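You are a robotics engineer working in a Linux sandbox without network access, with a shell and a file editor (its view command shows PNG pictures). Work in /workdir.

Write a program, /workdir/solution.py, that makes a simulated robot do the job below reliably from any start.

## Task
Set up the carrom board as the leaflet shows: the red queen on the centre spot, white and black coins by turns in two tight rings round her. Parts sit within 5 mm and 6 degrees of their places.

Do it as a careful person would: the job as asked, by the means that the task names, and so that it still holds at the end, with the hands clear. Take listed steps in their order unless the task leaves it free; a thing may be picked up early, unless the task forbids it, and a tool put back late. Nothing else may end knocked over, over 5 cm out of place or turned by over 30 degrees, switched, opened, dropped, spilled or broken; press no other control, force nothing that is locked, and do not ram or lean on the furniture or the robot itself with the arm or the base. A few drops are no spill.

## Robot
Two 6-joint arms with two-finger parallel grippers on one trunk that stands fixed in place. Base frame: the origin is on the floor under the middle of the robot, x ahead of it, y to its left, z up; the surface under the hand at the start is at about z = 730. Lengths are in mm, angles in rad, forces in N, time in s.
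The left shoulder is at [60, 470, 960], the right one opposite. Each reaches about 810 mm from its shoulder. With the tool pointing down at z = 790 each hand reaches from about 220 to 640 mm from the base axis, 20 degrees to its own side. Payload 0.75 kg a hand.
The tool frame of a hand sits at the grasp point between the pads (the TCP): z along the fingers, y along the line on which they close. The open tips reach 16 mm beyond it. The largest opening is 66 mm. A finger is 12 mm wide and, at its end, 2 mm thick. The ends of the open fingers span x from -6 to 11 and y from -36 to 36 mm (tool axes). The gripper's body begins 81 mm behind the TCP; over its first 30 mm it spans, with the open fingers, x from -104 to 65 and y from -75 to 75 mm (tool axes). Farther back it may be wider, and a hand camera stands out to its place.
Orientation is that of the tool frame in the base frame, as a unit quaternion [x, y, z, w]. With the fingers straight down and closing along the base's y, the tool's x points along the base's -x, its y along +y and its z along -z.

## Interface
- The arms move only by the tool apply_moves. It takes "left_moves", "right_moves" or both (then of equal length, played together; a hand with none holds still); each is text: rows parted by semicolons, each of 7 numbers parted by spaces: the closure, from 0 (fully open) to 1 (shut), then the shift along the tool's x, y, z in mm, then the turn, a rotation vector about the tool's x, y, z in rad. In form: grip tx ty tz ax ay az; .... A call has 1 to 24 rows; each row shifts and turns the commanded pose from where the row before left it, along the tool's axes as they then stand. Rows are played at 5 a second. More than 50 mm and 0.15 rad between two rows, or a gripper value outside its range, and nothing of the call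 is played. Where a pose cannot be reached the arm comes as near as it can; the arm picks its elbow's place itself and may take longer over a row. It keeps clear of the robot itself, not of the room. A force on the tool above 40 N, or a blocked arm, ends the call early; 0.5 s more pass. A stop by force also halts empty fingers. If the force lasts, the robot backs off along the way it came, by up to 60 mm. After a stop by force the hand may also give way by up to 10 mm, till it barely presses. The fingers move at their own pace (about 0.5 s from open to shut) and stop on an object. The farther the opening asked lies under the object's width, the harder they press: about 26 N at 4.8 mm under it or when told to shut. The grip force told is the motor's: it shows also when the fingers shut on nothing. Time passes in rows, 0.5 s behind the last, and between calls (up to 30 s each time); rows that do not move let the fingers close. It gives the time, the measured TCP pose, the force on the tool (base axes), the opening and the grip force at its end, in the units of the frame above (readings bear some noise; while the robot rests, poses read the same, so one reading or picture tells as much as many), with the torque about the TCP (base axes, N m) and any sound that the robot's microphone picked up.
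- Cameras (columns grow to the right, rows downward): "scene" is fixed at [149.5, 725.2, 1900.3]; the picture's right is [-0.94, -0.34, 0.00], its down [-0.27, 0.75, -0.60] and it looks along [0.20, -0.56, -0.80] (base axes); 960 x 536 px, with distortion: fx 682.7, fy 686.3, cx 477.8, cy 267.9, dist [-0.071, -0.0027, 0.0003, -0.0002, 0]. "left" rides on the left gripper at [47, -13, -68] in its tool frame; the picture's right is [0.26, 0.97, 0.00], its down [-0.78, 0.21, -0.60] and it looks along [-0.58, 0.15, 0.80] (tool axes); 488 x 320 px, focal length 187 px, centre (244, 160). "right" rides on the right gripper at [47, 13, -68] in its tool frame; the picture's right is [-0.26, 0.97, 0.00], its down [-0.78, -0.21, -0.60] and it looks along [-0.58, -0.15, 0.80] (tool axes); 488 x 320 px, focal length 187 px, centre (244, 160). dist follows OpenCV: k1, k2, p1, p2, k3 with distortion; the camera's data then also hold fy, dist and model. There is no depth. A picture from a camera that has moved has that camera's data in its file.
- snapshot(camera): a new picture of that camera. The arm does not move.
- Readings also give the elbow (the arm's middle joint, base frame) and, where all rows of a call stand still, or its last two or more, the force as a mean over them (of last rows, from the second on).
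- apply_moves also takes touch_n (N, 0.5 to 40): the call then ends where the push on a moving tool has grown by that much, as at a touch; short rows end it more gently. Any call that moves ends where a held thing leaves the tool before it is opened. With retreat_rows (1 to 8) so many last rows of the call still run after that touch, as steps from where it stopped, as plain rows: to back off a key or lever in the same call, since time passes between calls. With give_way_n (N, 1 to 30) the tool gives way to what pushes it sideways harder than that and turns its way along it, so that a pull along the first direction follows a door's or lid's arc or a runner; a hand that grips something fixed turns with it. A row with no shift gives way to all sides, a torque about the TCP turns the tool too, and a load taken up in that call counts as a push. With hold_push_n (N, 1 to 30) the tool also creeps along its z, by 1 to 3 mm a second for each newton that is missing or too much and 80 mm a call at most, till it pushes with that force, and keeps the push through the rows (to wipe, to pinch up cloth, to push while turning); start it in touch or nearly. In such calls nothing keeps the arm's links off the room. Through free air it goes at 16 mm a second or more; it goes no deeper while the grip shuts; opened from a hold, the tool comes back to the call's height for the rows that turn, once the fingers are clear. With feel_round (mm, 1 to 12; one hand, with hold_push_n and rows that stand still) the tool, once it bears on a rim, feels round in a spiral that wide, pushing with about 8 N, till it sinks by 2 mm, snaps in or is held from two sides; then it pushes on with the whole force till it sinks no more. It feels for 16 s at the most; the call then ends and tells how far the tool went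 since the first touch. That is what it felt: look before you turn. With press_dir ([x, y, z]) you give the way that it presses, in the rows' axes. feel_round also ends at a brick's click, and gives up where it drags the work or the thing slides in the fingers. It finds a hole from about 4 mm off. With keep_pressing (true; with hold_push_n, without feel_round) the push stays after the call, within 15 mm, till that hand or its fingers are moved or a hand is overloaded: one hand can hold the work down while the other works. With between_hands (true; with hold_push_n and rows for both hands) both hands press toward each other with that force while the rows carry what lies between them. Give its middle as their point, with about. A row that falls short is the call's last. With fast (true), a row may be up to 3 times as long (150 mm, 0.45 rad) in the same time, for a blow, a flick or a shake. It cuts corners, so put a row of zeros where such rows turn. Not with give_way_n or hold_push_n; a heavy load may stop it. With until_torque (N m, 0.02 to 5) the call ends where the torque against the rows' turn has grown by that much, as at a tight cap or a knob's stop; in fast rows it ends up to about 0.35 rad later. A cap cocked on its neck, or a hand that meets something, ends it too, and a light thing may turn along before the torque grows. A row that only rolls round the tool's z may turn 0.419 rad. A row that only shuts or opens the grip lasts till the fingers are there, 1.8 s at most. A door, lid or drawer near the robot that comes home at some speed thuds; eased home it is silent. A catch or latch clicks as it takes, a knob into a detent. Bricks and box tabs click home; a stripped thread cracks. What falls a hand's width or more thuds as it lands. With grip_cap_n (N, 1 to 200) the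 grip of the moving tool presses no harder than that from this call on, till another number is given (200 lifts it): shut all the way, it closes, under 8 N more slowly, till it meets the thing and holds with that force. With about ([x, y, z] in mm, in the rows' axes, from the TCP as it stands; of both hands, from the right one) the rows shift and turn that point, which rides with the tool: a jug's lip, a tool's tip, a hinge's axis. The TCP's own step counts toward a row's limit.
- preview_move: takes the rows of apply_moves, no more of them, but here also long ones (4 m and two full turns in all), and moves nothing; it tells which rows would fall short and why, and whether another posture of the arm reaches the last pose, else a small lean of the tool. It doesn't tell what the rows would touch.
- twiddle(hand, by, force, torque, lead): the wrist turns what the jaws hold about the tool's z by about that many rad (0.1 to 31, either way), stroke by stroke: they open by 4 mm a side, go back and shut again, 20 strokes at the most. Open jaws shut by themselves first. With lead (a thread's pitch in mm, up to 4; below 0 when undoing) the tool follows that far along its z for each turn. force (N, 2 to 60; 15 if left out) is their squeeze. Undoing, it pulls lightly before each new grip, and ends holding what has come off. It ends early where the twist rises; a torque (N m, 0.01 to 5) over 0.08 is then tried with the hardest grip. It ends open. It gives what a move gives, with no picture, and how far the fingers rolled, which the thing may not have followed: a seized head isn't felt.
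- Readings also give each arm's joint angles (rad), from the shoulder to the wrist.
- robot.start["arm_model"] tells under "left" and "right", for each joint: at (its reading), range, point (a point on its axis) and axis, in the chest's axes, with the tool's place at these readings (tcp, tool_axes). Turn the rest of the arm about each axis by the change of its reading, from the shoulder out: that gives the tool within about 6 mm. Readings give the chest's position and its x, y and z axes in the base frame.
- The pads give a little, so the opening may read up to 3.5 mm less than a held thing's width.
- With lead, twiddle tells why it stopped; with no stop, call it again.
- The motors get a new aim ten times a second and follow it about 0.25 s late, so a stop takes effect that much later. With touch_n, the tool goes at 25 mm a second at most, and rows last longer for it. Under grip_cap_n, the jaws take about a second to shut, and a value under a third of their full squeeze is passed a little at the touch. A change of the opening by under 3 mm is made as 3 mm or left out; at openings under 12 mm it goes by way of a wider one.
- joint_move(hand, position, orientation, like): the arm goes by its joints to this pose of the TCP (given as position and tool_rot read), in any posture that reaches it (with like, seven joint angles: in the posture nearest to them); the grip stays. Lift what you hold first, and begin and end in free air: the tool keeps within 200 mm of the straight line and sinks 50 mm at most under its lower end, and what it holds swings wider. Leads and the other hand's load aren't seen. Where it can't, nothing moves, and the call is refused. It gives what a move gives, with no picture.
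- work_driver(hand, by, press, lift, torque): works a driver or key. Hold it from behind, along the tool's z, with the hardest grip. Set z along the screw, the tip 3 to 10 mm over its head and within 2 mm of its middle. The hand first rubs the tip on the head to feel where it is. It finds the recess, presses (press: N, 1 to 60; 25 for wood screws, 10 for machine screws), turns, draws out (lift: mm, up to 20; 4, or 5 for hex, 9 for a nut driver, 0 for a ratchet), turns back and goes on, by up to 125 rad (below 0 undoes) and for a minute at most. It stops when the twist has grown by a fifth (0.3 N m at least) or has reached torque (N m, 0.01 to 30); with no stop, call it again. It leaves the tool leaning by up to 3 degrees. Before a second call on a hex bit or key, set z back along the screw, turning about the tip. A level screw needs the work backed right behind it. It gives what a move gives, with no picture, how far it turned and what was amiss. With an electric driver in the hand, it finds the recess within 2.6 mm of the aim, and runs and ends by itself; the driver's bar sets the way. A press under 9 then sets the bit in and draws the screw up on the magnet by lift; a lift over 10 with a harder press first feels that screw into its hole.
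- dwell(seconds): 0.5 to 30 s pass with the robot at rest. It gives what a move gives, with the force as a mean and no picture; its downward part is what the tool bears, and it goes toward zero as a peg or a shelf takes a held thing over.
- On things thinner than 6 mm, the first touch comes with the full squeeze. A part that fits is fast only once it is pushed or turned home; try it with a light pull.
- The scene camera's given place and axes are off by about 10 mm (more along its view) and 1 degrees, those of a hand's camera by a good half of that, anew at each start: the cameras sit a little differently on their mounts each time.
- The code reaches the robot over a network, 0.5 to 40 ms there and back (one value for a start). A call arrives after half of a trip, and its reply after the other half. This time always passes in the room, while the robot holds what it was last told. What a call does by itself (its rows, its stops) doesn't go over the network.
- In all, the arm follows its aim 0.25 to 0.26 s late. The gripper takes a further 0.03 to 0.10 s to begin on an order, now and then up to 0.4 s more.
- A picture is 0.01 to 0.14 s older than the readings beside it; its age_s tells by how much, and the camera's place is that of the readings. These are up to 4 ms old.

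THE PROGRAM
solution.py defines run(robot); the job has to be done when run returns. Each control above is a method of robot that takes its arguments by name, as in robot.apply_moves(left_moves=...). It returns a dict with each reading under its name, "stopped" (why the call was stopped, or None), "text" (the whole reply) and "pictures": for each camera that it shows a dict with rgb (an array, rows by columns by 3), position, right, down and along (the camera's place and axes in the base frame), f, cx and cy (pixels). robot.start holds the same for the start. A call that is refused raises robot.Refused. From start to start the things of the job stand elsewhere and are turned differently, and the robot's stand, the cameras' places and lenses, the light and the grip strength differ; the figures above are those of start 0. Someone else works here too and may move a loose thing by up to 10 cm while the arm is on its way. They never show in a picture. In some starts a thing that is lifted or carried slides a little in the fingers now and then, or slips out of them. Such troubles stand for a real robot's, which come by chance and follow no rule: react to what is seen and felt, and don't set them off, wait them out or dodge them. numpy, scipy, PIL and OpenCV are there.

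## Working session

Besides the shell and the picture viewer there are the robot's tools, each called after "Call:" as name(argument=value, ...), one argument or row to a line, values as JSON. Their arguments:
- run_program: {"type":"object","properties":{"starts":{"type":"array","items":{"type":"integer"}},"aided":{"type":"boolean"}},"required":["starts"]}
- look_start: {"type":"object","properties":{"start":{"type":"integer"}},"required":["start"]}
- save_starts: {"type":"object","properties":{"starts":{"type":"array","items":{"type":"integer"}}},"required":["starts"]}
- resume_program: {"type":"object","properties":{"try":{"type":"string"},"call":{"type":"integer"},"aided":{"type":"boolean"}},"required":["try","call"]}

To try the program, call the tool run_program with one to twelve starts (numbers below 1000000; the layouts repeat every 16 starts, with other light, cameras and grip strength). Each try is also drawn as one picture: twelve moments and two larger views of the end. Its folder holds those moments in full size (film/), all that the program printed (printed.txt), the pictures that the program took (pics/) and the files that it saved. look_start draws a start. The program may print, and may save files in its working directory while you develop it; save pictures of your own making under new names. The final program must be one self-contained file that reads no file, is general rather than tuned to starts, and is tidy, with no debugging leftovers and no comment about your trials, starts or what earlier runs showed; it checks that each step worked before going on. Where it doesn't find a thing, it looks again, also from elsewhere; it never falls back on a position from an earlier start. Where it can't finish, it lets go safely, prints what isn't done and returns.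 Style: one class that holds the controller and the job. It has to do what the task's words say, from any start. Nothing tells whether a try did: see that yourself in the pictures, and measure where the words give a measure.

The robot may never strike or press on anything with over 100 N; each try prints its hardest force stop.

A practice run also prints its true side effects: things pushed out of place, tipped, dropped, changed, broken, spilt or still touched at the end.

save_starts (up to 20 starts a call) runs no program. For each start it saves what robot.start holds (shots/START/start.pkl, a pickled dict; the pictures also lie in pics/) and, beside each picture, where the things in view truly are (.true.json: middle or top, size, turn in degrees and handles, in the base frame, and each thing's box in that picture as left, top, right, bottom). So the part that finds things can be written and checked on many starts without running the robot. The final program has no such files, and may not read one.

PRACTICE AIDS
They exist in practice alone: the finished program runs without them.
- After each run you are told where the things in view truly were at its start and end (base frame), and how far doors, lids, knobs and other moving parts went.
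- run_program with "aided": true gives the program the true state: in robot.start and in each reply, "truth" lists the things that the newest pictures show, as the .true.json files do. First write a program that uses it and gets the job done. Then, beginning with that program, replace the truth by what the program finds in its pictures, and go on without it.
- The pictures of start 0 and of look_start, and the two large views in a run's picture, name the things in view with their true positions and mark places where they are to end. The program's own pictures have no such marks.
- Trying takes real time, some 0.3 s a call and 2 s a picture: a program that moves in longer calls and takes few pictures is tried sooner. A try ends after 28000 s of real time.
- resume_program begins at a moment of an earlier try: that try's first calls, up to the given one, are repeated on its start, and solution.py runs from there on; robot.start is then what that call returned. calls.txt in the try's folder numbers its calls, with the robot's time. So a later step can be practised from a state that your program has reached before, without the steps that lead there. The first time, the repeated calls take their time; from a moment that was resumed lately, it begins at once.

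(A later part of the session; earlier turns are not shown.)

View /workdir/runs/053_start313/film.png

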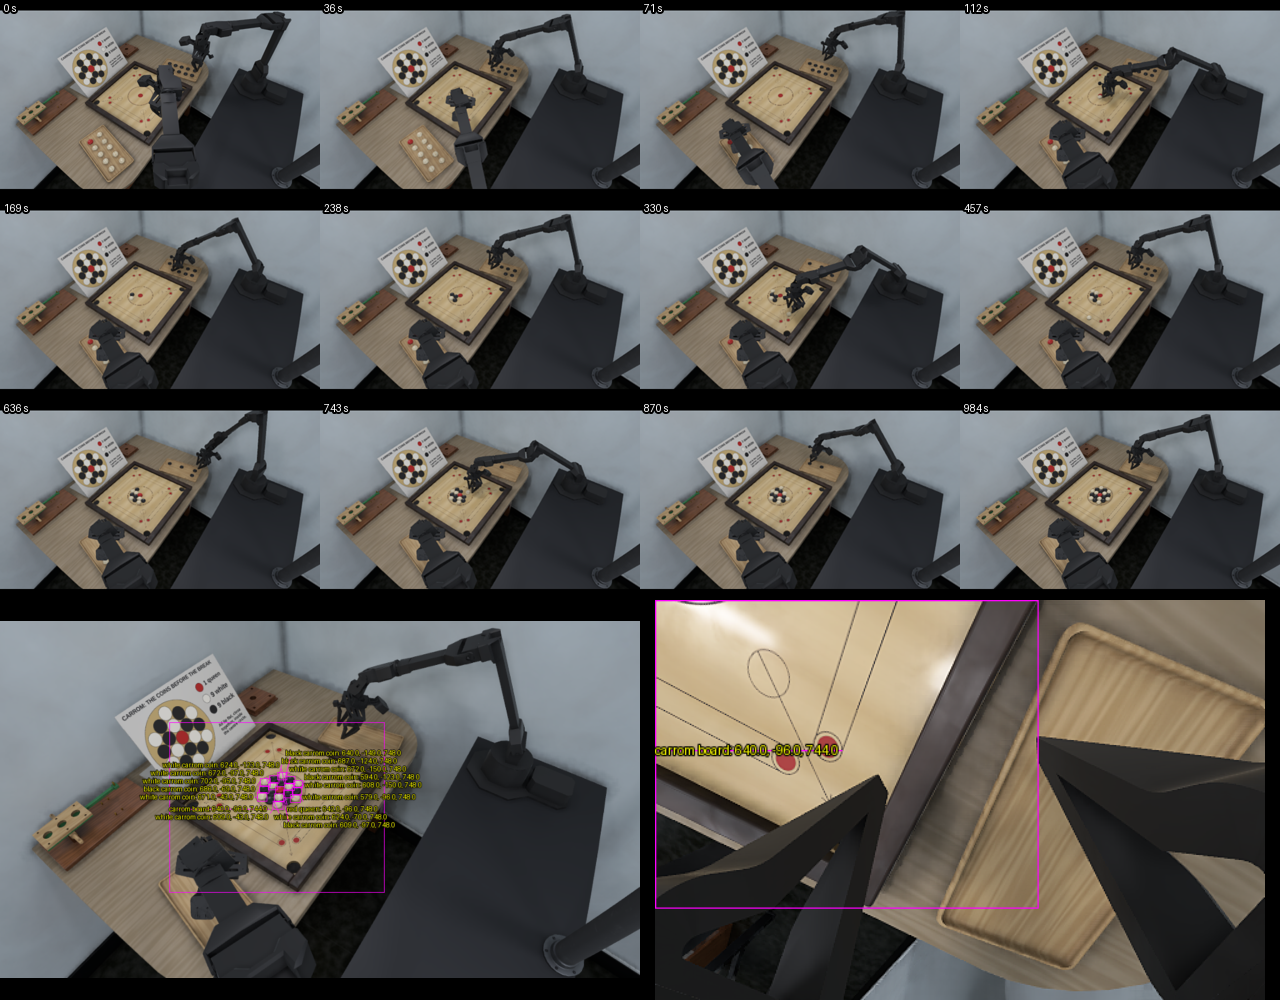

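```bash
cd /workdir && sed -n 420,800p solution.py
```

```text
        return (np.abs(((project(view, camera, points) - pixels) * across).sum(1)) < 0.9).sum() / due.sum()

    def track_board(self, view, before, reaches, least, agreement):
        """Correct the state by the marks; if the picture does not bear the result out, go back to before."""
        def match(camera, reach):
            return self.match_marks(view, camera, self.marks_in_view(view, camera), reach)

        view.on_board = (self.fuse(view, lambda: self.camera(view.hand), match, reaches, least)
                         and self.agreement(view) > agreement)
        if not view.on_board:
            self.state, self.covariance = before
        view.camera = self.camera(view.hand)
        return view.on_board

    def look(self, hand):
        """A new picture, with the hand's pose corrected by the marks that it shows."""
        view, before = self.picture(hand), (self.state, self.covariance)
        if not self.track_board(view, before, (5, 3, 2), 40, 0.8):
            self.loosen(OFFSET[hand], 0.003)
            self.loosen(BASE, (0, 0, 0.005, 3, 3, 0))    # the board may have slid a little
            self.track_board(view, before, (14, 9, 6, 4, 2, 2), 60, 0.65)
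        return view

    @staticmethod
    def pairings(view, pixels):
        """Ways to pair red blobs with the board's dots, the likeliest first; -1 stands for no dot."""
        blobs, dots, scores = on_plane(view, pixels, 0.0) @ (1, 1j, 0), RED_DOTS @ (1, 1j, 0), Counter()
        for (blob, other_blob), (dot, other_dot) in product(combinations(blobs, 2), permutations(dots, 2)):
            ratio = (other_blob - blob) / (other_dot - dot)
            if abs(np.log(ratio)) < 0.6:
                centre = blob - ratio * dot
                gaps = np.abs(blobs[:, None] - centre - ratio * dots)
                pairing = tuple(np.where(gaps.min(1) < 22, gaps.argmin(1), -1))
                score = np.exp(-0.5 * (gaps.min(0) / 15) ** 2).sum() - abs(centre) / 400 - abs(np.log(ratio))
                scores[pairing] = max(scores[pairing], score)
        return [np.array(pairing) for pairing, _ in scores.most_common(8)]

    def find_board(self, view, least):
        """Find the board anywhere in a picture: roughly by at least so many red dots, then by all marks."""
        _, _, boxes, pixels = cv2.connectedComponentsWithStats(np.uint8(view.redness * view.clear > 0.3))
        pixels = pixels[1:][boxes[1:, cv2.CC_STAT_AREA] >= 10]

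        def match(camera, reach):
            gaps = distance(pixels[:, None], project(view, camera, RED_DOTS))
            dots = pairing if reach > 100 else np.where(gaps.min(1) < 22, gaps.argmin(1), -1)
            return (np.repeat(RED_DOTS[dots[dots >= 0]], 2, 0), np.repeat(pixels[dots >= 0], 2, 0),
                    np.tile(np.eye(2), ((dots >= 0).sum(), 1)))

        before = self.state, self.covariance
        for agreement, pairing in product((0.92, 0.8, 0.65), self.pairings(view, pixels)):
            if self.fuse(view, lambda: self.camera(view.hand), match, (400, 60, 16, 8), 2 * least, 1.0):
                self.covariance = before[1]    # the dots give only a start, as some are partly hidden
                if self.track_board(view, before, (10, 6, 4, 2, 2), 90, agreement):
                    self.balance(view)
                    return True
        return False

    def balance(self, view):
        """Even out the light and the camera's colour cast by the bare board beside the marks."""
        pixels = project(view, view.camera, self.marks + 8 * self.mark_normals)
        colours = sample(view.image, pixels)[sample(view.clear, pixels) > 0.5]
        self.gains[view.hand] *= BOARD_COLOUR / np.median(colours, 0)

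    def fingertip_edges(self, view, side):
        """The two edges that a fingertip shows against the board, for fuse."""
        corners = np.array([(5.0, side * (self.width(view.hand) / 2 + thick), 16.0) for thick in (2, 0)])
        origin = project(view, self.mount(view.hand), corners[1]) - (45, 40)
        red = view.image[..., 0]
        patch = sample(red, origin + np.stack(np.meshgrid(*[np.arange(0, 90, 0.25)] * 2), -1))
        dark = cv2.threshold(np.uint8(np.minimum(patch, 160)), 0, 1, cv2.THRESH_BINARY_INV | cv2.THRESH_OTSU)[1]
        dark = cv2.morphologyEx(dark, cv2.MORPH_OPEN, cv2.getStructuringElement(cv2.MORPH_ELLIPSE, (11, 11)))
        labels = cv2.connectedComponents(dark)[1]
        border = labels[:, 0 if side < 0 else -1]
        if not border.any():
            return []
        finger = np.uint8(labels == np.bincount(border[border > 0]).argmax())
        outline = max(cv2.findContours(finger, cv2.RETR_EXTERNAL, cv2.CHAIN_APPROX_NONE)[0], key=len)[:, 0]
        outline = origin + np.roll(outline, -np.argmax(outline @ (-0.6 * side, -0.8)), 0) / 4
        if len(outline) < 200:
            return []
        front, end = sorted((outline[16:60], outline[-60:-16]), key=lambda edge: -side * edge[:, 0].mean())
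        edges = []
        for corner, edge in zip(corners, (front, end[np.linalg.norm(end - outline[0], axis=1) < 12])):
            if len(edge) < 10:
                continue
            normal = np.linalg.svd(edge - edge.mean(0))[2][1]
            rows = edge[:, None] + np.arange(-3, 3.01, 0.5)[:, None] * normal
            edge = self.peaks(rows, np.abs(sample(red, rows + normal / 2) - sample(red, rows - normal / 2)), 0)[0]
            edges.append((corner, edge.mean(0), np.linalg.svd(edge - edge.mean(0))[2][1]))
        return edges

    def fit_mount(self, view, edges):
        """Find how the camera sits on the hand from the fingertips' edges."""
        found = [np.array(part) for part in zip(*edges)]
        return len(edges) >= 10 and self.fuse(view, lambda: self.mount(view.hand), lambda *_: found,
                                              (200, 20, 8, 4, 2.4), 9)

    # ---- Seeing coins

    @staticmethod
    def rings(view, at, radii, z=FACE):
        """Pixels of circles round a coin's axis, spoke by spoke."""
        return project(view, view.camera, at + SPOKES[:, None] * np.asarray(radii)[:, None] + (0, 0, z))

    def face_points(self, view, at, reach):
        """Match the groove and rim of a coin's face: points, their pixels, which are found, which in view."""
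        radii = RIM + np.arange(-reach - 0.3, reach + 0.31, 0.3)
        rows = [self.rings(view, at, radii + offset) for offset in (-4.8, -2.4, 0, 2.0)]
        dish, groove, rim, side = (sample(view.relief, row) for row in rows)
        clear = np.minimum(sample(view.clear, rows[1]), sample(view.clear, rows[3])) > 0.5
        ridge = 0.5 * (dish - groove) + (rim - groove) + np.minimum(rim - side, rim - groove + 0.05)
        grooved = np.minimum(rim - groove, dish - groove + 0.02) > 0.012
        pixels, found = self.peaks(rows[2], ridge * clear, 0.03)
        return at + RIM * SPOKES + (0, 0, FACE), pixels, found & grooved.any(1), clear[:, len(radii) // 2]

    def outline_points(self, view, at, reach):
        """The same for the outline against the wood, which is all that a dark coin shows from afar."""
        eye, rounding = view.camera[:3, 3], 1.5
        edge = at + (14.4 - rounding) * SPOKES
        slant = ((eye - edge) * SPOKES).sum(1, keepdims=True) / (eye[2] - at[2] - THICKNESS / 2)
        points = (edge + rounding * (SPOKES - slant * (0, 0, 1)) / np.hypot(1, slant)
                  + np.where(slant > 0, rounding, THICKNESS - rounding) * (0, 0, 1))
        across, rows = self.cross_sections(view, view.camera, points, SPOKES, reach + 1.5)
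        clear = sample(view.clear, rows) > 0.5
        rise = sample(view.warmth, rows + across[:, None]) - sample(view.warmth, rows - across[:, None])
        return points, *self.peaks(rows, rise * clear, 0.06), clear[:, clear.shape[1] // 2]

    def fit_coin(self, view, guess, slack):
        """The coin within about slack of guess, or None."""
        kind = self.colour(view, guess)
        if not kind:
            return None
        on_spot = kind == "red" and distance(guess, (0, 0)) < 35
        outlined = kind != "white" and not on_spot
        matchers = [self.face_points, self.outline_points][:1 + outlined]
        spokes = np.tile(SPOKES, (len(matchers), 1))
        height_sigma = 3.5 if self.floor_level(guess) == TRAY_FLOOR else 0.3
        information, shift = np.diag(np.array([10.0, 10.0, height_sigma]) ** -2), np.zeros(3)
        pixels_per_mm = view.focal / np.linalg.norm(view.camera[:3, 3] - guess)
        for reach in (slack, 1.6, 1.2):
            points, pixels, found, visible = map(np.concatenate, zip(*(match(view, guess + shift, reach)
                                                                       for match in matchers)))
            found &= visible
            if found.mean() < 0.2:
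                return None
            across = self.cross_sections(view, view.camera, points, spokes, 0)[0][found]
            points, pixels, scale = points[found] - shift, pixels[found], reach / 3 * pixels_per_mm
            shift, _, errors = robust_fit(
                lambda x: ((project(view, view.camera, points + x) - pixels) * across).sum(1),
                shift, information, scale, 1.5 * scale)
        at, support = guess + shift, (np.abs(errors) < max(0.6, 0.55 * pixels_per_mm)).sum() / len(spokes)
        needed = (0.32 if outlined else 0.42) if self.stands_out(view, kind, at) else 0.68
        if support < max(0.18, needed * visible.mean()) or distance(at, POCKETS).min() < 22:
            return None
        coin = new_coin(kind, at, support)
        return None if on_spot and distance(at, (0, 0)) < 12 and not self.shows(view, coin) else coin

    def stands_out(self, view, kind, at):
        """Whether the rim differs from its surroundings as that of such a coin does."""
        pixels = self.rings(view, at, (12.3, 14.5, 17.5))
        pixels = pixels[(sample(view.clear, pixels[:, :2]) > 0.5).all(1)]
        if len(pixels) < 8:
            return False
        if kind == "red":
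            return np.percentile(sample(view.redness, pixels)[:, 0], 20) > 0.18
        if kind == "black" and self.floor_level(at) == FRAME_TOP:    # the frame is as dark, but brown
            rim, _, around = sample(view.redness, pixels).T
            return np.median(around) - np.percentile(rim, 75) > 0.018
        if kind == "black":
            on_bare_board = off_centre(at) < FRAME_INNER - 3 * RADIUS    # where nothing else is dark
            rim, _, around = sample(view.warmth, pixels).T
            enough = np.clip(0.6 * np.percentile(around, 70), 0.18, 0.3)    # the table is greyer than the trays
            return on_bare_board or np.percentile(around - rim, 70) > enough
        return np.median(sample(view.relief, pixels) @ (1, -1, 0)) > 0.06

    def shows(self, view, coin):
        """Whether a coin seems to lie where it should; the queen's groove tells her from the centre spot."""
        pixels = self.rings(view, coin.at, (RIM, RIM - 2.4))
        grooves = sample(view.relief, pixels)[(sample(view.clear, pixels) > 0.5).all(1)] @ (1, -1)
        return (self.colour(view, coin.at) == coin.kind and self.stands_out(view, coin.kind, coin.at)
                and (coin.kind != "red" or (grooves > 0.045).sum() > 0.36 * len(grooves)))

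    def colour(self, view, at, radii=(5, 7.5, 10, 12)):
        """The kind of coin that the colours at this place speak for, or None."""
        def colours(circles, z):
            pixels = self.rings(view, at, circles, z)
            return sample(view.image, pixels)[sample(view.clear, pixels) > 0.5]

        inside = colours(radii, FACE)
        reds, greens, blues = colours((22, 30, 45, 70, 100), 0).T
        wood = (reds > 50) & (reds < 1.7 * greens) & (reds > 1.25 * blues)
        if len(inside) < 30 or wood.sum() < 12:
            return None
        (red, green, blue), reds, blues = np.median(inside, 0), reds[wood], blues[wood]
        if red > 1.7 * green and red > 50:
            return "red"
        if red < 0.66 * np.median(reds) and red - blue < 0.4 * np.median(reds - blues) and blue > 0.66 * red:
            return "black"
        if red > 0.45 * np.median(reds) and blue / red > np.percentile(blues / reds, 30):
            return "white"
        return None

    @staticmethod
    def floor_level(xy):
        """The height that a coin is likely to lie at."""
        out = off_centre(xy)
        return 0.0 if out < FRAME_INNER else FRAME_TOP if out < FRAME_OUTER else TRAY_FLOOR

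    @staticmethod
    def ring_centres(view, middle, span, level):
        """Points within about span of middle that look like the face of a coin lying at this level."""
        steps = np.arange(-span - 16, span + 16, 0.8)
        grid = at_height(np.stack(np.meshgrid(steps, steps), -1) + middle[:2], level + FACE)
        pixels = project(view, view.camera, grid)
        clear = cv2.erode(sample(view.clear, pixels), None)
        dx, dy = np.meshgrid(*[0.8 * np.arange(-23, 24)] * 2)
        radius = np.hypot(dx, dy) + 1e-6

        def ring(size, blur=0.6):
            weights = np.exp(-0.5 * ((radius - size) / blur) ** 2)
            return weights / weights.sum()

        visible, faces = np.maximum(cv2.filter2D(clear, -1, ring(RIM)), 0.6), []
        for image, rise in ((view.relief, 0.45 * ring(11.3) - 0.23 * ring(8.9) - 0.32 * ring(13.7)),
                            (view.warmth, 0.55 * ring(RADIUS, 1.2))):
            gy, gx = np.gradient(sample(image, pixels))
            weight = clear / (np.hypot(gx, gy) + 0.012)
            score = (cv2.filter2D(gx * weight, -1, rise * dx / radius)
                     + cv2.filter2D(gy * weight, -1, rise * dy / radius)) / visible
            faces += list(grid[(score > 0.13) & (score == cv2.dilate(score, np.ones((19, 19))))])
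        return faces

    def find_coins(self, view, middle, span):
        """All coins that the picture shows within span of middle."""
        faces, coins = self.ring_centres(view, middle, span, self.floor_level(middle)), []
        if RADIUS < abs(off_centre(middle) - FRAME_MIDDLE) < span:
            faces += [face for face in self.ring_centres(view, middle, span, FRAME_TOP)
                      if self.floor_level(face) == FRAME_TOP]
        for face in faces:
            level = self.floor_level(face)
            guess = at_height(on_plane(view, project(view, view.camera, face), level + FACE), level)
            if guess[0] < FRAME_OUTER and distance(guess, middle) < span:
                coins.append(self.fit_coin(view, guess, 2.0))
        coins = sorted(filter(None, coins), key=lambda coin: -coin.support)
        return [coin for k, coin in enumerate(coins)
                if all(distance(coin.at, other.at) > 22 for other in coins[:k])]

    @staticmethod
    def oval_scores(image, clear):
        """For each pixel of a view from above, at 1 mm a pixel: how well edges outline a tilted coin round it."""
        gy, gx = np.gradient(np.log(cv2.medianBlur(image, 5) + 20), axis=(0, 1))
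        edges = ((gx + 1j * gy) ** 2).sum(-1)
        edges *= cv2.erode(clear, None) / (np.abs(edges) + 0.03 ** 2)
        facing = [cv2.dilate(np.float32((edges * np.exp(-2j * np.pi * k / 16)).real.clip(0) ** 2), None)
                  for k in range(16)]
        rim, scores = np.exp(2j * np.pi * np.arange(32) / 32), np.zeros(edges.shape)
        for width in (6.0, 8.5, 11.0, 13.0, 15.0):
            for axis in np.exp(1j * np.pi * np.arange(12) / 12):
                points = axis * (15.5 * rim.real + 1j * width * rim.imag)
                normals = np.angle(axis * (width * rim.real + 15.5j * rim.imag)) * 16 / np.pi
                hits = np.array([np.roll(facing[round(normal) % 16], (-round(point.imag), -round(point.real)), (0, 1))
                                 for point, normal in zip(points, normals)])
                quarters = np.roll(hits, 4, 0).reshape(4, 8, *scores.shape).mean(1)
                scores = np.maximum(scores, (quarters.mean(0) + quarters.min(0)) / 2)
        return scores

    def find_tilted(self, view, kind):
        """Coins below the camera that lean or stand on edge, the best first; their feet are clear of the frame."""
        steps, eye = np.arange(-120.0, 120.0), view.camera[:3, 3]
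        grid = at_height(np.stack(np.meshgrid(steps, steps), -1) + eye[:2], 7.0)
        pixels = project(view, view.camera, grid)
        scores = self.oval_scores(sample(view.image, pixels), sample(view.clear, pixels))
        scores *= distance(grid, eye) < min(100.0, 0.75 * eye[2])
        coins = []
        for row, column in np.argwhere((scores > 0.6) & (scores == cv2.dilate(scores, np.ones((25, 25))))):
            inside = off_centre(grid[row, column]) < FRAME_MIDDLE
            middle = on_plane(view, pixels[row, column], 13.0 if inside else 1.0)
            out = off_centre(middle)
            foot = at_height(middle * (min(out, FRAME_INNER - 11) if inside else max(out, FRAME_OUTER + 11)) / out,
                             0.0 if inside else TRAY_FLOOR)
            of_the_board = (distance(middle, POCKETS).min() < 15
                            or (kind == "red" and distance(middle, RED_DOTS).min() < 12))
            wood = sample(view.warmth, self.rings(view, foot, (19, 23), 0)) > 0.15
            on_table = inside or (middle[0] > -FRAME_OUTER - 20 and wood.mean() > 0.35)
            known = any(distance(coin.at, foot) < 13 for coin in self.coins if not coin.tilted)
            of_the_kind = self.colour(view, middle - (0, 0, FACE), (1.5, 3, 4.5)) == kind
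            if of_the_kind and on_table and not of_the_board and not known:
                coins.append(new_coin(kind, foot, scores[row, column], True))
        return sorted(coins, key=lambda coin: -coin.support)

    # ---- Moving

    @staticmethod
    def orientation(bearing, tilt):
        """Fingers leaning towards bearing, the camera on their far side."""
        return turn([0, 0, bearing]) @ turn([0, np.pi - tilt, 0]) @ turn([0, 0, np.pi])

    def stance(self, hand, angles=None):
        """The hand's pose as x, y, z of its heel, bearing and tilt."""
        tool = self.tool(hand, angles)
        return np.r_[transform(tool, HEEL), np.arctan2(tool[0, 1], -tool[1, 1]), np.arccos(-tool[2, 2])]

    def tool_at(self, stance):
        rotation = self.orientation(*stance[3:])
        return pose(stance[:3] - rotation @ HEEL, rotation)

    def shoulder(self, hand):
        return transform(self.base(), self.chest + self.model[hand]["point"][1])

    def azimuth(self, hand, point):
        way = point[:2] - self.shoulder(hand)[:2]
        return np.arctan2(way[1], way[0])

    def stretch(self, hand, stance):
        """How far the wrist would be from the shoulder."""
        return np.linalg.norm(transform(self.tool_at(stance), (0, 0, -WRIST_TO_TCP)) - self.shoulder(hand))

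    def reach(self, hand):
        return REACH + 200 * min(0.0, self.state[OFFSET[hand], SHOULDER])

    def straight_bearing(self, hand, point):
        """The bearing with which the hand reaches farthest."""
        return self.azimuth(hand, point) + SIDE[hand] * LEAST_SWING

    def least_tilt(self, hand, point, bearing):
        """The least tilt at which the hand reaches a coin at this point, or None."""
        for tilt in np.arange(LEAST_TILT, MOST_TILT + 1e-3, 0.01):
            heel = point - GRIP_OFFSET * heading(bearing)
            if self.stretch(hand, np.r_[heel, bearing, tilt]) < self.reach(hand):
                return tilt
        return None

    def bearing(self, hand, point, swing):
        """The bearing that leans the fingers across the arm by about this swing.

        Close in they lean more, or they would line up with the forearm;
        outside the shoulder less, or the hand's body might meet a wall.
        """
        shoulder = self.shoulder(hand)
        least = np.interp(distance(point, shoulder), (330, 440), (0.62, LEAST_SWING))
        most = np.interp(SIDE[hand] * (shoulder[1] - point[1]), (0, 20, 70, 130), (np.pi, 1.6, 0.75, LEAST_SWING))
        return SIDE[hand] * min(SIDE[hand] * self.azimuth(hand, point) + max(swing, least), most)

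    def easy_bearing(self, hand, point):
        return self.bearing(hand, point, np.interp(distance(point, self.shoulder(hand)), (280, 600), (1.05, 0.35)))

    def easy_stance(self, hand, point, tilt=0.0):
        """A stance at this point with the wrist well within its range."""
        bearing = self.easy_bearing(hand, point)
        return np.r_[point, bearing, max(tilt, self.least_tilt(hand, point, bearing) or MOST_TILT)]

    @staticmethod
    def descend_error(error, angles, free):
        """Damped Newton steps on the free joints."""
        angles = np.array(angles, float)
        for _ in range(40):
            now = error(angles)
            if np.abs(now).max() < 0.02:
                break
            jacobian = np.stack([error(angles + d) - now for d in 1e-5 * np.eye(6)[free]], 1) / 1e-5
            step = np.linalg.solve(jacobian.T @ jacobian + 4 * np.eye(len(free)), jacobian.T @ now)
            angles[free] -= step * min(1, 0.3 / np.abs(step).max())
        return angles

    def solve(self, hand, stance, seed=(0.3, 0.3, 1.5, 0.2, 1.0, 2.6)):
        """The true joint angles for a stance, turned or drawn in if it is out of reach."""
        bearing = SIDE[hand] * max(SIDE[hand] * stance[3], SIDE[hand] * self.straight_bearing(hand, stance))
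        goal = self.tool_at(np.r_[stance[:3], bearing, stance[4]])
        outward = transform(goal, (0, 0, -WRIST_TO_TCP)) - self.shoulder(hand)
        goal[:3, 3] -= outward * max(0, 1 - (self.reach(hand) + 3) / np.linalg.norm(outward))
        return self.descend_error(
            lambda angles: step_between(goal, self.tool(hand, angles)) * (200, 200, 200, 1, 1, 1),
            seed, list(range(6)))

    def swing(self, hand, angles, point, keep_shoulder=False):
        """The angles that bring the heel to a point nearby with the fewest and smoothest joints."""
        outward = WRIST if abs(angles[FOREARM]) < 0.5 and angles[ELBOW] < 1.6 else ELBOW
        free = [WAIST, outward] if keep_shoulder else [WAIST, outward, SHOULDER]
        return self.descend_error(lambda q: (self.heel(hand, q) - point)[:len(free)], angles, free)

    def lag(self, hand, angles, way):
```

```bash
cd /workdir && ls runs/053_start313 && ls dev src && sed -n 800,1180p solution.py
```

```text
calls.txt
film
film.png
pics
printed.txt
solution.py
dev:
base.py
common.py
e2.py
e3.py
e4.py
loc.py
sheet.py
t1.py
t10.py
t11.py
t2.py
t3.py
t4.py
t5.py
t6.py
t7.py
t8.py
t9.py

src:
dbg.py
ds.py
e.py
e1.py
e2.py
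e3.py
e4.py
e5.py
e6.py
ed.py
lg.sh
mk.sh
old
p1.py
p2.py
p3.py
p4.py
pic.py
st.py
t1.py
t10.py
t11.py
t12.py
t13.py
t14.py
t15.py
t16.py
t17.py
t18.py
t19.py
t2.py
t20.py
t21.py
t22.py
t23.py
t24.py
t25.py
t26.py
t27.py
t28.py
t29.py
t3.py
t30.py
t31.py
t32.py
t33.py
t34.py
t35.py
t36.py
t37.py
t38.py
t39.py
t4.py
t40.py
t41.py
t42.py
t43.py
t44.py
t45.py
t46.py
t47.py
t48.py
t5.py
t50.py
t51.py
t52.py
t53.py
t54.py
t55.py
t56.py
t57.py
t58.py
t59.py
t6.py
t60.py
t61.py
t62.py
t63.py
t64.py
t65.py
t7.py
t8.py
t9.py
tr.py
x1.py
x_drag.py
x_drag2.py
x_drift.py
x_drop.py
x_drop2.py
x_far.py
x_frame.py
x_move.py
x_resume.py
x_rim.py
x_stop.py
x_wall.py
    def lag(self, hand, angles, way):
        """How far each joint's aim must lie from where friction and load will let it stop.

        A joint that is to stand still is aimed at the middle of its slack,
        but for the shoulder, whose slack is too wide to cross for nothing.
        """
        lever = distance(self.heel(hand, angles), self.shoulder(hand)) / 500
        rising = np.array([2.5, -5, -2, 3.5, 3.5, 3.5]) / 1000 + self.extra_lag[hand][0]
        falling = np.array([-2.5, -12 - 31 * lever, -13, -3.5, -3.5, -3.5]) / 1000 + self.extra_lag[hand][1]
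        still = (rising + falling) / 2
        still[SHOULDER] = rising[SHOULDER] - 0.006
        return np.select([way > 0, way < 0], [rising, falling], still)

    def rows_to(self, hand, goal):
        """Rows that take the commanded pose to goal."""
        step = step_between(self.command[hand], goal)
        count = int(max(np.linalg.norm(step[:3]) / 0.14, np.linalg.norm(step[3:]) / 48)) + 1
        rows = []
        for _ in range(count):
            axes = self.command[hand][:3, :3]
            rows.append(np.r_[step[3:] @ axes, step[:3] @ axes] / count)
            self.command[hand] = shifted(self.command[hand], step / count)
        return rows

    def take_reading(self, hand, reading):
        """Take over the readings after a move, which makes the estimate less sure."""
        moved = np.abs(np.array(reading[hand + "_joint angles"])[JOINTS] - self.joints(hand)).max()
        self.reading = reading
        rows = slice(6 * PLAY[hand], 6 * PLAY[hand] + 6)
        self.state[PLAY[hand]] = self.covariance[rows] = self.covariance[:, rows] = 0
        self.loosen(PLAY[hand], ARM_SIGMA[2])
        self.loosen(OFFSET[hand], 0.0015 * moved)

    def order(self, hand, control, /, **arguments):
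        """Use one of the robot's controls; if it is refused or stopped, both hands' commanded poses are lost."""
        try:
            self.take_reading(hand, control(**arguments))
            stop = self.reading["stopped"]
            self.knocks += bool(stop) and "held thing" not in stop
            trouble = stop or ("out of reach" in self.reading["text"] and "a move fell short")
        except self.robot.Refused as refusal:
            trouble = refusal
        if trouble:
            self.command = dict.fromkeys(HANDS)
            raise Interrupted(f"the {hand} arm: {trouble}")

    def play(self, hand, rows):
        closure = 1 - self.opening[hand] / FULL_OPEN
        lines = [" ".join(f"{value:.6f}" for value in (closure, *row)) for row in rows]
        for first in range(0, len(lines), 24):
            self.order(hand, self.robot.apply_moves, **{hand + "_moves": ";".join(lines[first:first + 24])})

    def drive(self, hand, path, learn=True):
        """Run through these true joint angles, each joint aimed past its friction."""
        here = self.true_joints(hand)
        offset = here - self.joints(hand)
        lowest, highest = np.transpose(self.model[hand]["range"])[:, JOINTS] + [[0.004], [-0.004]]
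        rows, travel = [], np.zeros(6)
        for angles in path:
            move = angles - here
            way = np.sign(move) * (np.abs(move) > 2e-4)
            usual = self.lag(hand, angles, way)
            same = way == self.way[hand]
            local = self.aim[hand] - (here - offset) - self.lag(hand, here, self.way[hand])
            local = np.where(same | (way == 0), local, np.clip(local, -0.004, 0.004))
            self.aim[hand] = np.clip(angles - offset + usual + np.exp(-np.abs(move) / 0.02) * local, lowest, highest)
            rows += self.rows_to(hand, self.forward(hand, self.aim[hand]))
            self.way[hand], here, travel = way, angles, move + same * travel
        self.play(hand, rows + [np.zeros(6)])
        # The commanded pose wanders a little with each move, which along the arm shifts the joints far.
        wander = FOLDING * ((self.aim[hand] - self.joints(hand) - usual) @ FOLDING) / (FOLDING @ FOLDING)
        self.aim[hand] = self.aim[hand] - 0.9 * wander
        self.command[hand] = self.forward(hand, self.aim[hand])
        if learn:
            surprise = np.clip(self.aim[hand] - self.joints(hand) - usual, -0.008, 0.008)
            self.extra_lag[hand] += 0.15 * surprise * [travel > 0.015, travel < -0.015]
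            if np.abs(self.heel(hand) - self.heel(hand, path[-1])).max() > MOST_MISS:
                self.command[hand], self.extra_lag[hand] = None, np.zeros((2, 6))
                raise Interrupted(f"the {hand} hand is not where it was told to go")

    @staticmethod
    def divided(start, end, step):
        count = int(np.max(np.abs(end - start) / step)) + 1
        return list(np.linspace(start, end, count + 1)[1:])

    def route(self, hand, stances):
        """Joint angles along straight lines through these stances."""
        path, here = [self.true_joints(hand)], self.stance(hand)
        for stance in stances:
            for between in self.divided(here, stance, np.array([28, 28, 15, 0.1, 0.08])):
                path += self.divided(path[-1], self.solve(hand, between, path[-1]), 0.11)
            here = stance
        return path[1:]

    def over(self, hand, stance):
        """Stances that lead to this one at a height clear of the frame."""
        here = self.stance(hand)
        start, end = here.copy(), stance.copy()
        start[2], end[2] = max(here[2], TRAVEL_HEIGHT), max(stance[2], TRAVEL_HEIGHT)
        return [start] * int(here[2] < TRAVEL_HEIGHT - 12) + [end] + [stance] * int(stance[2] < TRAVEL_HEIGHT)

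    def travel(self, hand, stance):
        self.drive(hand, self.route(hand, self.over(hand, stance)))

    def arrive(self, hand, way, stance, short, height):
        """Follow a way and end short of a stance and above it, where nudges can take over."""
        path = self.route(hand, way)
        point = stance[:3] - short * heading(stance[3]) + (0, 0, height)
        goal = self.swing(hand, self.solve(hand, stance, path[-1]), point)
        self.drive(hand, path + self.divided(path[-1], goal, 0.05))

    def approach(self, hand, stance, short, height):
        """Arrive from above."""
        above = stance + np.r_[(0, 0, height + 16) - (short + 8) * heading(stance[3]), 0, 0]
        self.arrive(hand, self.over(hand, above), stance, short, height)

    def nudge(self, hand, point, pace=0.025, learn=True):
        """A short, exact move of the heel; the shoulder is spared a slight rise, as it sticks."""
        here = self.true_joints(hand)
        goal = self.swing(hand, here, point)
        if -0.005 < goal[SHOULDER] - here[SHOULDER] < 0:
            goal = self.swing(hand, here, point, keep_shoulder=True)
        self.drive(hand, self.divided(here, goal, pace), learn)

    def relax(self, hand):
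        """Let the joints stop pulling, or the hand would spring aside as it leaves what it touches."""
        self.way[hand] = np.zeros(6)
        self.aim[hand] = self.joints(hand) + self.lag(hand, self.true_joints(hand), self.way[hand])
        self.drive(hand, [self.true_joints(hand)])

    def withdraw(self, hand, short, height):
        """Draw the hand up and back, after taking up the shoulder's slack."""
        here, stance = self.true_joints(hand), self.stance(hand)
        path = [here - slack * np.eye(6)[SHOULDER] for slack in (0.001, 0.002)]
        for fraction in (0.06, 0.13, 0.22, 0.35, 0.6, 1):
            point = stance[:3] + fraction * (-short * heading(stance[3]) + (0, 0, height))
            path.append(self.swing(hand, path[-1], point))
        self.drive(hand, path)

    def set_opening(self, hand, opening):
        self.opening[hand] = opening
        self.play(hand, [np.zeros(6)] * 2)

    def jump(self, hand, stance):
        """Go to a stance by the joints, which also sets the commanded pose anew."""
        angles = self.solve(hand, stance) - self.state[OFFSET[hand]]
        goal = self.forward(hand, angles)
        self.order(hand, self.robot.joint_move, hand=hand, position=goal[:3, 3].tolist(),
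                   orientation=Rotation.from_matrix(goal[:3, :3]).as_quat().tolist(),
                   like=np.insert(angles, 2, 0).tolist())
        self.command[hand], self.aim[hand], self.way[hand] = goal, angles, np.zeros(6)

    def rise(self, hand):
        """Go straight up; if the commanded pose was lost, go on to where it can be set anew."""
        height = self.heel(hand)[2]
        if self.command[hand] is not None:
            self.withdraw(hand, 0, max(5, TRAVEL_HEIGHT - height))
            return
        if height < 70:
            self.command[hand] = self.forward(hand, self.joints(hand))
            self.play(hand, [row for _ in range(4) for row in self.rows_to(
                hand, shifted(self.command[hand], np.array([0, 0, 0, 0, 0, (100 - height) / 4])))])
        self.jump(hand, self.easy_stance(hand, PARKING[hand]))

    def use(self, hand):
        """Give this hand the board to itself."""
        other = HANDS[hand == "left"]
        for lost in (other, hand):
            if self.command[lost] is None:
                self.active = lost
                self.rise(lost)
        if other in self.calibrated:
            self.park(other)
        self.active = hand

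    def park(self, hand):
        """Take the hand off the board, unless it is high up beside it already."""
        heel = self.heel(hand)
        beside = SIDE[hand] * heel[1] < -300 or distance(heel, PARKING[hand]) < 30
        if not beside or heel[2] < 60:
            self.active = hand
            self.travel(hand, self.easy_stance(hand, PARKING[hand]))

    # ---- Keeping track of the coins

    def note_coins(self, view, middle, span):
        """Bring the list of coins up to date with what a picture shows."""
        found = [coin for coin in self.find_coins(view, middle, span) if coin.support > LEAST_SUPPORT[coin.kind]]
        self.coins = [coin for coin in self.coins
                      if all(distance(coin.at, new.at) > (13 if coin.tilted else 22) for new in found)]
        unseen, self.coins = self.coins, self.coins + found
        for coin in unseen:
            outline = self.rings(view, coin.at, [RADIUS])
            in_view = sample(view.clear, outline).mean() > 0.85 and distance(coin.at, middle) < span - 5
            if in_view and not coin.tilted and self.is_gone(view, coin):
                self.forget(coin)

    def is_gone(self, view, coin):
        """Whether a coin has left; the queen, hard to tell from the centre spot, stays once she is hemmed in."""
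        neighbours = sum(0 < distance(coin.at, other.at) < PITCH + 5 for other in self.coins)
        hemmed_in = coin.kind == "red" and neighbours > 2 and self.count("red") == 1
        return not hemmed_in and not self.shows(view, coin)

    def forget(self, coin):
        """Strike a coin off the list; a search will begin where the first of its kind went missing."""
        if not coin.tilted and not self.lacks(coin.kind):
            self.plan_search(coin.kind, coin.at)
        self.vacated.append(coin.at)
        self.coins = [other for other in self.coins if other is not coin]

    def refit(self, view, coin, slack=14.0):
        """Measure a coin anew from close by."""
        if coin.tilted:
            fits = [fit for fit in self.find_tilted(view, coin.kind) if distance(fit.at, coin.at) < slack]
        else:
            fits = self.find_coins(view, coin.at, slack) + [self.fit_coin(view, coin.at, 2.0)]
        fits = [fit for fit in fits if fit and fit.kind == coin.kind]
        if fits:
            coin.at = max(fits, key=lambda fit: fit.support).at
        elif coin.tilted or not self.shows(view, coin):
            self.forget(coin)
            raise Interrupted(f"a {coin.kind} coin is no longer where it was seen")

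    def look_over(self, point, height):
        """Look at the coins round a point with the hand on that side."""
        hand = "left" if point[1] > 150 else "right"
        self.use(hand)
        if not self.held[hand]:
            self.opening[hand] = FULL_OPEN
        heel = at_height(point - 25 * heading(self.easy_bearing(hand, point)), height)
        self.travel(hand, self.easy_stance(hand, np.clip(heel, *LOOK_LIMITS)))
        view = self.look(hand)
        self.note_coins(view, point, 1.5 * height)
        return view

    def check_calibration(self, view):
        """Have the hands calibrated anew if a picture of the board does not show it where it should be."""
        if not view.on_board and self.calibrations_left:
            self.calibrated, self.last_trusted = set(), (self.state, self.covariance)
            raise Interrupted("the board is not where it was")

    def inspect(self):
        """Measure the pattern."""
        self.check_calibration(self.look_over(np.zeros(3), MIDDLE_LOOK))

    def failures(self, coin):
        """How often a coin has been tried in vain where it lies."""
        return sum(distance(coin.at, at) < 10 for at in self.tried)

    def count(self, kind):
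        return sum(coin.kind == kind and self.failures(coin) < 3 for coin in self.coins)

    def lacks(self, kind):
        return self.count(kind) < self.stock[kind]

    def plan_search(self, kind, start=None):
        """Plan a tour of the lookouts, from start or else from beside the board, then close along the frame."""
        if start is None:
            start = np.array([-90.0, -350.0 if kind == "black" else 350.0, 0.0])
        lookouts = sorted(LOOKOUTS, key=lambda point: distance(point, start))
        self.tours[kind] = ([(start, FAR_LOOK), (start, NEAR_LOOK)] + [(point, FAR_LOOK) for point in lookouts]
                            + [(point, NEAR_LOOK) for point in FRAME_LOOKOUTS[::1 if start[1] < 0 else -1]])

    def search(self, kind):
        """Go on with the tour till all coins of a kind are known; those not found are sought again when due."""
        checked = [coin.at for coin in self.coins if coin.tilted]
        while self.tours[kind]:
            view = self.look_over(*self.tours[kind].pop(0))
            for suspect in self.find_tilted(view, kind)[:3] if self.lacks(kind) else []:
                if self.lacks(kind) and all(distance(suspect.at, at) > 20 for at in checked):
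                    checked.append(suspect.at)
                    nearer = self.find_tilted(self.look_over(suspect.at, NEAR_LOOK), kind)
                    if self.lacks(kind):
                        self.coins += [coin for coin in nearer if distance(coin.at, suspect.at) < 15][:1]
            if not self.lacks(kind):
                return
        self.stock[kind] = self.count(kind)

    def laid(self, place):
        """The coin that lies on this place or nearly, or None."""
        return next((coin for coin in self.coins if coin.kind == place.kind and not coin.tilted
                     and distance(coin.at, place.at) < 14), None)

    def loose_coins(self):
        laid = [self.laid(place) for place in self.places]
        return [coin for coin in self.coins if not any(coin is other for other in laid)]

    def room_along(self, start, end, moving=None):
        """How near the middle of any other coin a straight way comes."""
        return min([distance_from_way(coin.at, start, end) for coin in self.coins if coin is not moving] + [99.0])

    # ---- Handling one coin

    def clearance(self, stance, others):
        """The least gap between the open hand and the frame, the robot's stand or these coins."""
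        sections = (-6, 5, 2, 16), (-8, 7, 6, 8), (-10, 10, 13, -8)
        fingers = [(x, side * (PICK_OPENING / 2 + y), z) for side in (-1, 1)
                   for back, front, y, z in sections for x in (back, 0, front)]
        body = [(-112, y, z) for y in (-25, 25) for z in (-120, -85)]
        points = transform(self.tool_at(stance), fingers + body)
        in_base = transform(np.linalg.inv(self.base()), points)
        out = off_centre(points)
        gaps = [np.max([out - FRAME_OUTER, FRAME_INNER - out, points[:, 2] - FRAME_TOP], 0),
                np.maximum(in_base[:, 0] - STAND_FRONT, in_base[:, 2] - STAND_TOP)]
        gaps += [np.maximum(distance(points, coin.at) - RADIUS, points[:, 2] - coin.at[2] - THICKNESS)
                 for coin in others]
        return np.min(gaps)

    def plan_grip(self, hand, coin):
        """The best stance in which to grip a coin and its clearance, or None.

        After a failure the fingers close along one or the other side of the
        trays, in case they met a rim.
        """
        others = [other for other in self.coins if other is not coin and distance(other.at, coin.at) < 70]
        wanted = (self.easy_bearing(hand, coin.at), SIDE[hand] * np.pi / 2, 0.0)[self.failures(coin) % 3]
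        plans = []
        for swing in np.arange(LEAST_SWING, 1.75, 0.08):
            bearing = self.bearing(hand, coin.at, swing)
            tilt = self.least_tilt(hand, coin.at, bearing)
            if tilt:
                stance = np.r_[coin.at - GRIP_OFFSET * heading(bearing), bearing, tilt]
                room = self.clearance(stance, others)
                plans.append((2 * abs(bearing - wanted) + 5 * tilt - min(room, 6), stance, room))
        return min(plans, key=lambda plan: plan[0])[1:] if plans else None

    def straddle(self, hand, coin, stance):
        """Bring the open fingers down round a coin; whether they got there."""
        forward = heading(stance[3])
        # The more the fingers lean, the less of their pads lies ahead of the heel.
        seat = (3 * coin.tilted - np.interp(stance[4], (LEAST_TILT, MOST_TILT), (GRIP_OFFSET, 2.0))) * forward
        if coin.tilted and self.failures(coin) % 2 == 0:
            seat[2] = THICKNESS    # every other try goes above a tray's rim, which the fingers may have pinched
        self.opening[hand] = PICK_OPENING
        self.approach(hand, stance, *((35, 45) if coin.tilted else (10, 30)))
        self.refit(self.look(hand), coin)
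        if coin.tilted:
            self.approach(hand, np.r_[coin.at + seat, stance[3:]], 3, 32)
            self.look(hand)
        self.nudge(hand, coin.at + seat - (1 if coin.tilted else 5) * forward + (0, 0, 11))
        for attempt in range(5):
            view = self.look(hand)
            if not coin.tilted:
                self.refit(view, coin)
            miss = coin.at + seat - self.heel(hand)
            down = miss[2] > (-1.8 if attempt < 2 else -3.5)    # by then they may be pressing on the floor
            blocked = attempt > 0 and miss[2] < -5.5
            if (down and abs(miss @ forward) < 2.3 and distance(miss, (0, 0)) < 4.2) or blocked or attempt == 4:
                break
            step = at_height(miss - 0.2 * (miss @ forward) * forward, max(miss[2] - 1, 0) if down else miss[2] - 1)
            self.nudge(hand, self.heel(hand) + step, 0.02, learn=False)
        if attempt > 1 or blocked:
            self.relax(hand)
        return distance(miss, (0, 0)) < 5 and miss[2] > -4

    def pick(self, hand, coin, stance):
        """Grip a coin and lift it; one that is tilted or was missed before is tried from wherever the fingers get."""
        self.use(hand)
        if not self.straddle(hand, coin, stance) and not coin.tilted and self.failures(coin) < 3:
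            raise Interrupted(f"the fingers did not get down round a {coin.kind} coin")
        self.set_opening(hand, 0.0)
        across_edge, across_faces = 24 < self.width(hand) < 31.5, 5 < self.width(hand) < 8.5
        if not across_edge and not across_faces:
            self.set_opening(hand, PICK_OPENING)
            raise Interrupted(f"the fingers missed a {coin.kind} coin")
        self.forget(coin)
        self.tried = [at for at in self.tried if distance(at, coin.at) > RADIUS]
        self.held[hand] = SimpleNamespace(kind=coin.kind, tilted=coin.tilted or across_faces, tilt=stance[4],
                                          hang=coin.tilted * max(0.0, self.heel(hand)[2] - coin.at[2]))
        self.withdraw(hand, 4, self.carry_height(coin.at) - min(coin.at[2], self.heel(hand)[2]))

    def holding(self, hand):
        return self.opening[hand] == 0 and self.width(hand) > 3.5

    def carry_height(self, point):
        """Coins are carried low, where a fall does least harm, but clear of what lies in the way."""
        if abs(off_centre(point) - FRAME_MIDDLE) < 65:
            return FRAME_TOP + 13
        below = [coin.at[2] + (2 * RADIUS if coin.tilted else THICKNESS)
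                 for coin in self.loose_coins() if distance(coin.at, point) < 65]
        return max(below + [0.0]) + 12
```

Call:
run_program(
  starts=[321,339,356,373],
)

```text
start 321: the program ran to its end; ended at 896 s after 688 calls; force stops 0; side effects: none; picture: runs/054_start321/film.png
truly, at the start (base frame, mm): carrom board middle [538.0, -97.0, 744.0], turned -90.0 degrees; red queen middle [538.0, 304.0, 740.0], turned -8.0 degrees; white carrom coin middle [330.0, 268.0, 740.0], turned -8.0 degrees; white carrom coin middle [381.0, 265.0, 740.0], turned -8.0 degrees; white carrom coin middle [433.0, 257.0, 740.0], turned -8.0 degrees; white carrom coin middle [480.0, 253.0, 740.0], turned -8.0 degrees; white carrom coin middle [533.0, 243.0, 740.0], turned -8.0 degrees; white carrom coin middle [339.0, 329.0, 740.0], turned -8.0 degrees; white carrom coin middle [391.0, 322.0, 740.0], turned -8.0 degrees; white carrom coin middle [438.0, 314.0, 740.0], turned -8.0 degrees; white carrom coin middle [489.0, 310.0, 740.0], turned -8.0 degrees; black carrom coin middle [326.0, -494.0, 740.0], turned -5.0 degrees; black carrom coin middle [380.0, -496.0, 740.0], turned -5.0 degrees; black carrom coin middle [430.0, -499.0, 740.0], turned -5.0 degrees; black carrom coin middle [479.0, -501.0, 740.0], turned -5.0 degrees; black carrom coin middle [528.0, -506.0, 740.0], turned -5.0 degrees
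truly, at the end (base frame, mm): carrom board middle [539.0, -95.0, 744.0], turned -90.0 degrees; red queen middle [540.0, -95.0, 748.0], turned -44.0 degrees; white carrom coin middle [570.0, -149.0, 748.0], turned -5.0 degrees; white carrom coin middle [525.0, -122.0, 748.0], turned -21.0 degrees; white carrom coin middle [571.0, -95.0, 748.0], turned -31.0 degrees; white carrom coin middle [601.0, -95.0, 748.0], turned -43.0 degrees; white carrom coin middle [570.0, -42.0, 748.0], turned -41.0 degrees; white carrom coin middle [476.0, -96.0, 748.0], turned -22.0 degrees; white carrom coin middle [525.0, -69.0, 748.0], turned -25.0 degrees; white carrom coin middle [509.0, -42.0, 748.0], turned -42.0 degrees; white carrom coin middle [509.0, -148.0, 748.0], turned -41.0 degrees; black carrom coin middle [555.0, -121.0, 748.0], turned -8.0 degrees; black carrom coin middle [508.0, -96.0, 748.0], turned 8.0 degrees; black carrom coin middle [586.0, -121.0, 748.0], turned 9.0 degrees; black carrom coin middle [492.0, -122.0, 748.0], turned 10.0 degrees; black carrom coin middle [585.0, -69.0, 748.0], turned 20.0 degrees
The board is set up; no coin is more than 1.5 mm off.

start 339: the program ran to its end; ended at 881 s after 685 calls; force stops 0; side effects: none; picture: runs/054_start339/film.png
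truly, at the start (base frame, mm): carrom board middle [538.0, -97.0, 744.0], turned -90.0 degrees; red queen middle [550.0, 295.0, 740.0], turned -3.0 degrees; white carrom coin middle [345.0, 243.0, 740.0], turned -3.0 degrees; white carrom coin middle [396.0, 244.0, 740.0], turned -3.0 degrees; white carrom coin middle [449.0, 240.0, 740.0], turned -3.0 degrees; white carrom coin middle [496.0, 240.0, 740.0], turned -3.0 degrees; white carrom coin middle [549.0, 234.0, 740.0], turned -3.0 degrees; white carrom coin middle [350.0, 304.0, 740.0], turned -3.0 degrees; white carrom coin middle [402.0, 301.0, 740.0], turned -3.0 degrees; white carrom coin middle [450.0, 297.0, 740.0], turned -3.0 degrees; white carrom coin middle [501.0, 297.0, 740.0], turned -3.0 degrees; black carrom coin middle [327.0, -482.0, 740.0], turned -1.0 degrees; black carrom coin middle [381.0, -481.0, 740.0], turned -1.0 degrees; black carrom coin middle [431.0, -481.0, 740.0], turned -1.0 degrees; black carrom coin middle [479.0, -480.0, 740.0], turned -1.0 degrees; black carrom coin middle [529.0, -483.0, 740.0], turned -1.0 degrees
truly, at the end (base frame, mm): carrom board middle [540.0, -95.0, 744.0], turned -90.0 degrees; white carrom coin middle [511.0, -148.0, 748.0], turned -7.0 degrees; white carrom coin middle [479.0, -96.0, 748.0], turned -19.0 degrees; white carrom coin middle [526.0, -122.0, 748.0], turned -21.0 degrees; black carrom coin middle [542.0, -147.0, 748.0], turned 3.0 degrees; black carrom coin middle [495.0, -121.0, 748.0], turned 9.0 degrees; black carrom coin middle [511.0, -94.0, 748.0], turned -6.0 degrees; black carrom coin middle [494.0, -69.0, 748.0], turned 4.0 degrees; white coin tray middle [448.0, 267.0, 737.0], turned -3.0 degrees; black coin tray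 middle [445.0, -457.0, 737.0], turned -1.0 degrees
The board is set up; no coin is more than 2.3 mm off.

start 356: the program ran to its end; ended at 899 s after 693 calls; force stops 0; side effects: none; picture: runs/054_start356/film.png
truly, at the start (base frame, mm): carrom board middle [538.0, -97.0, 744.0], turned -90.0 degrees; red queen middle [530.0, 299.0, 740.0], turned -5.0 degrees; white carrom coin middle [324.0, 254.0, 740.0], turned -5.0 degrees; white carrom coin middle [374.0, 254.0, 740.0], turned -5.0 degrees; white carrom coin middle [427.0, 248.0, 740.0], turned -5.0 degrees; white carrom coin middle [474.0, 246.0, 740.0], turned -5.0 degrees; white carrom coin middle [527.0, 238.0, 740.0], turned -5.0 degrees; white carrom coin middle [330.0, 315.0, 740.0], turned -5.0 degrees; white carrom coin middle [382.0, 311.0, 740.0], turned -5.0 degrees; white carrom coin middle [430.0, 305.0, 740.0], turned -5.0 degrees; white carrom coin middle [481.0, 304.0, 740.0], turned -5.0 degrees; black carrom coin middle [342.0, -538.0, 740.0], turned 9.0 degrees; black carrom coin middle [395.0, -527.0, 740.0], turned 9.0 degrees; black carrom coin middle [444.0, -519.0, 740.0], turned 9.0 degrees; black carrom coin middle [492.0, -510.0, 740.0], turned 9.0 degrees; black carrom coin middle [541.0, -504.0, 740.0], turned 9.0 degrees
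truly, at the end (base frame, mm): carrom board middle [539.0, -96.0, 744.0], turned -90.0 degrees; red queen middle [538.0, -97.0, 748.0], turned -45.0 degrees; white carrom coin middle [508.0, -150.0, 748.0], turned -7.0 degrees; white carrom coin middle [478.0, -96.0, 748.0], turned -16.0 degrees; white carrom coin middle [524.0, -69.0, 748.0], turned -20.0 degrees; white carrom coin middle [507.0, -43.0, 748.0], turned -41.0 degrees; white carrom coin middle [570.0, -42.0, 748.0], turned -41.0 degrees; white carrom coin middle [570.0, -149.0, 748.0], turned -14.0 degrees; white carrom coin middle [523.0, -123.0, 748.0], turned -23.0 degrees; white carrom coin middle [570.0, -96.0, 748.0], turned -40.0 degrees; white carrom coin middle [600.0, -96.0, 748.0], turned -38.0 degrees; black carrom coin middle [538.0, -150.0, 748.0], turned 25.0 degrees; black carrom coin middle [585.0, -123.0, 748.0], turned 24.0 degrees; black carrom coin middle [508.0, -96.0, 748.0], turned 30.0 degrees; black carrom coin middle [493.0, -69.0, 748.0], turned 33.0 degrees; black carrom coin middle [585.0, -68.0, 748.0], turned 37.0 degrees
The board is set up; no coin is more than 1.4 mm off.

start 373: the program ran to its end; ended at 901 s after 691 calls; force stops 0; side effects: none; picture: runs/054_start373/film.png
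truly, at the start (base frame, mm): carrom board middle [540.0, -89.0, 744.0], turned -89.0 degrees; red queen middle [559.0, 295.0, 740.0], turned -5.0 degrees; white carrom coin middle [353.0, 250.0, 740.0], turned -5.0 degrees; white carrom coin middle [403.0, 249.0, 740.0], turned -5.0 degrees; white carrom coin middle [456.0, 244.0, 740.0], turned -5.0 degrees; white carrom coin middle [503.0, 242.0, 740.0], turned -5.0 degrees; white carrom coin middle [556.0, 234.0, 740.0], turned -5.0 degrees; white carrom coin middle [359.0, 311.0, 740.0], turned -5.0 degrees; white carrom coin middle [411.0, 306.0, 740.0], turned -5.0 degrees; white carrom coin middle [459.0, 301.0, 740.0], turned -5.0 degrees; white carrom coin middle [510.0, 299.0, 740.0], turned -5.0 degrees; black carrom coin middle [324.0, -482.0, 740.0], turned -2.0 degrees; black carrom coin middle [379.0, -482.0, 740.0], turned -2.0 degrees; black carrom coin middle [429.0, -483.0, 740.0], turned -2.0 degrees; black carrom coin middle [477.0, -482.0, 740.0], turned -2.0 degrees; black carrom coin middle [526.0, -485.0, 740.0], turned -2.0 degrees
truly, at the end (base frame, mm): carrom board middle [541.0, -89.0, 744.0], turned -89.0 degrees; red queen middle [542.0, -87.0, 748.0], turned -49.0 degrees; white carrom coin middle [511.0, -142.0, 748.0], turned -8.0 degrees; white carrom coin middle [480.0, -89.0, 748.0], turned -4.0 degrees; white carrom coin middle [525.0, -62.0, 748.0], turned -30.0 degrees; white carrom coin middle [509.0, -36.0, 748.0], turned -39.0 degrees; white carrom coin middle [572.0, -34.0, 748.0], turned -44.0 degrees; white carrom coin middle [573.0, -141.0, 748.0], turned -22.0 degrees; white carrom coin middle [527.0, -116.0, 748.0], turned -29.0 degrees; white carrom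 coin middle [573.0, -89.0, 748.0], turned -38.0 degrees; white carrom coin middle [603.0, -88.0, 748.0], turned -44.0 degrees; black carrom coin middle [495.0, -115.0, 748.0], turned -7.0 degrees; black carrom coin middle [511.0, -90.0, 748.0], turned 5.0 degrees; black carrom coin middle [494.0, -63.0, 748.0], turned 7.0 degrees; black carrom coin middle [557.0, -61.0, 748.0], turned 12.0 degrees; black carrom coin middle [587.0, -61.0, 748.0], turned 23.0 degrees
The board is set up; no coin is more than 1.6 mm off.
```

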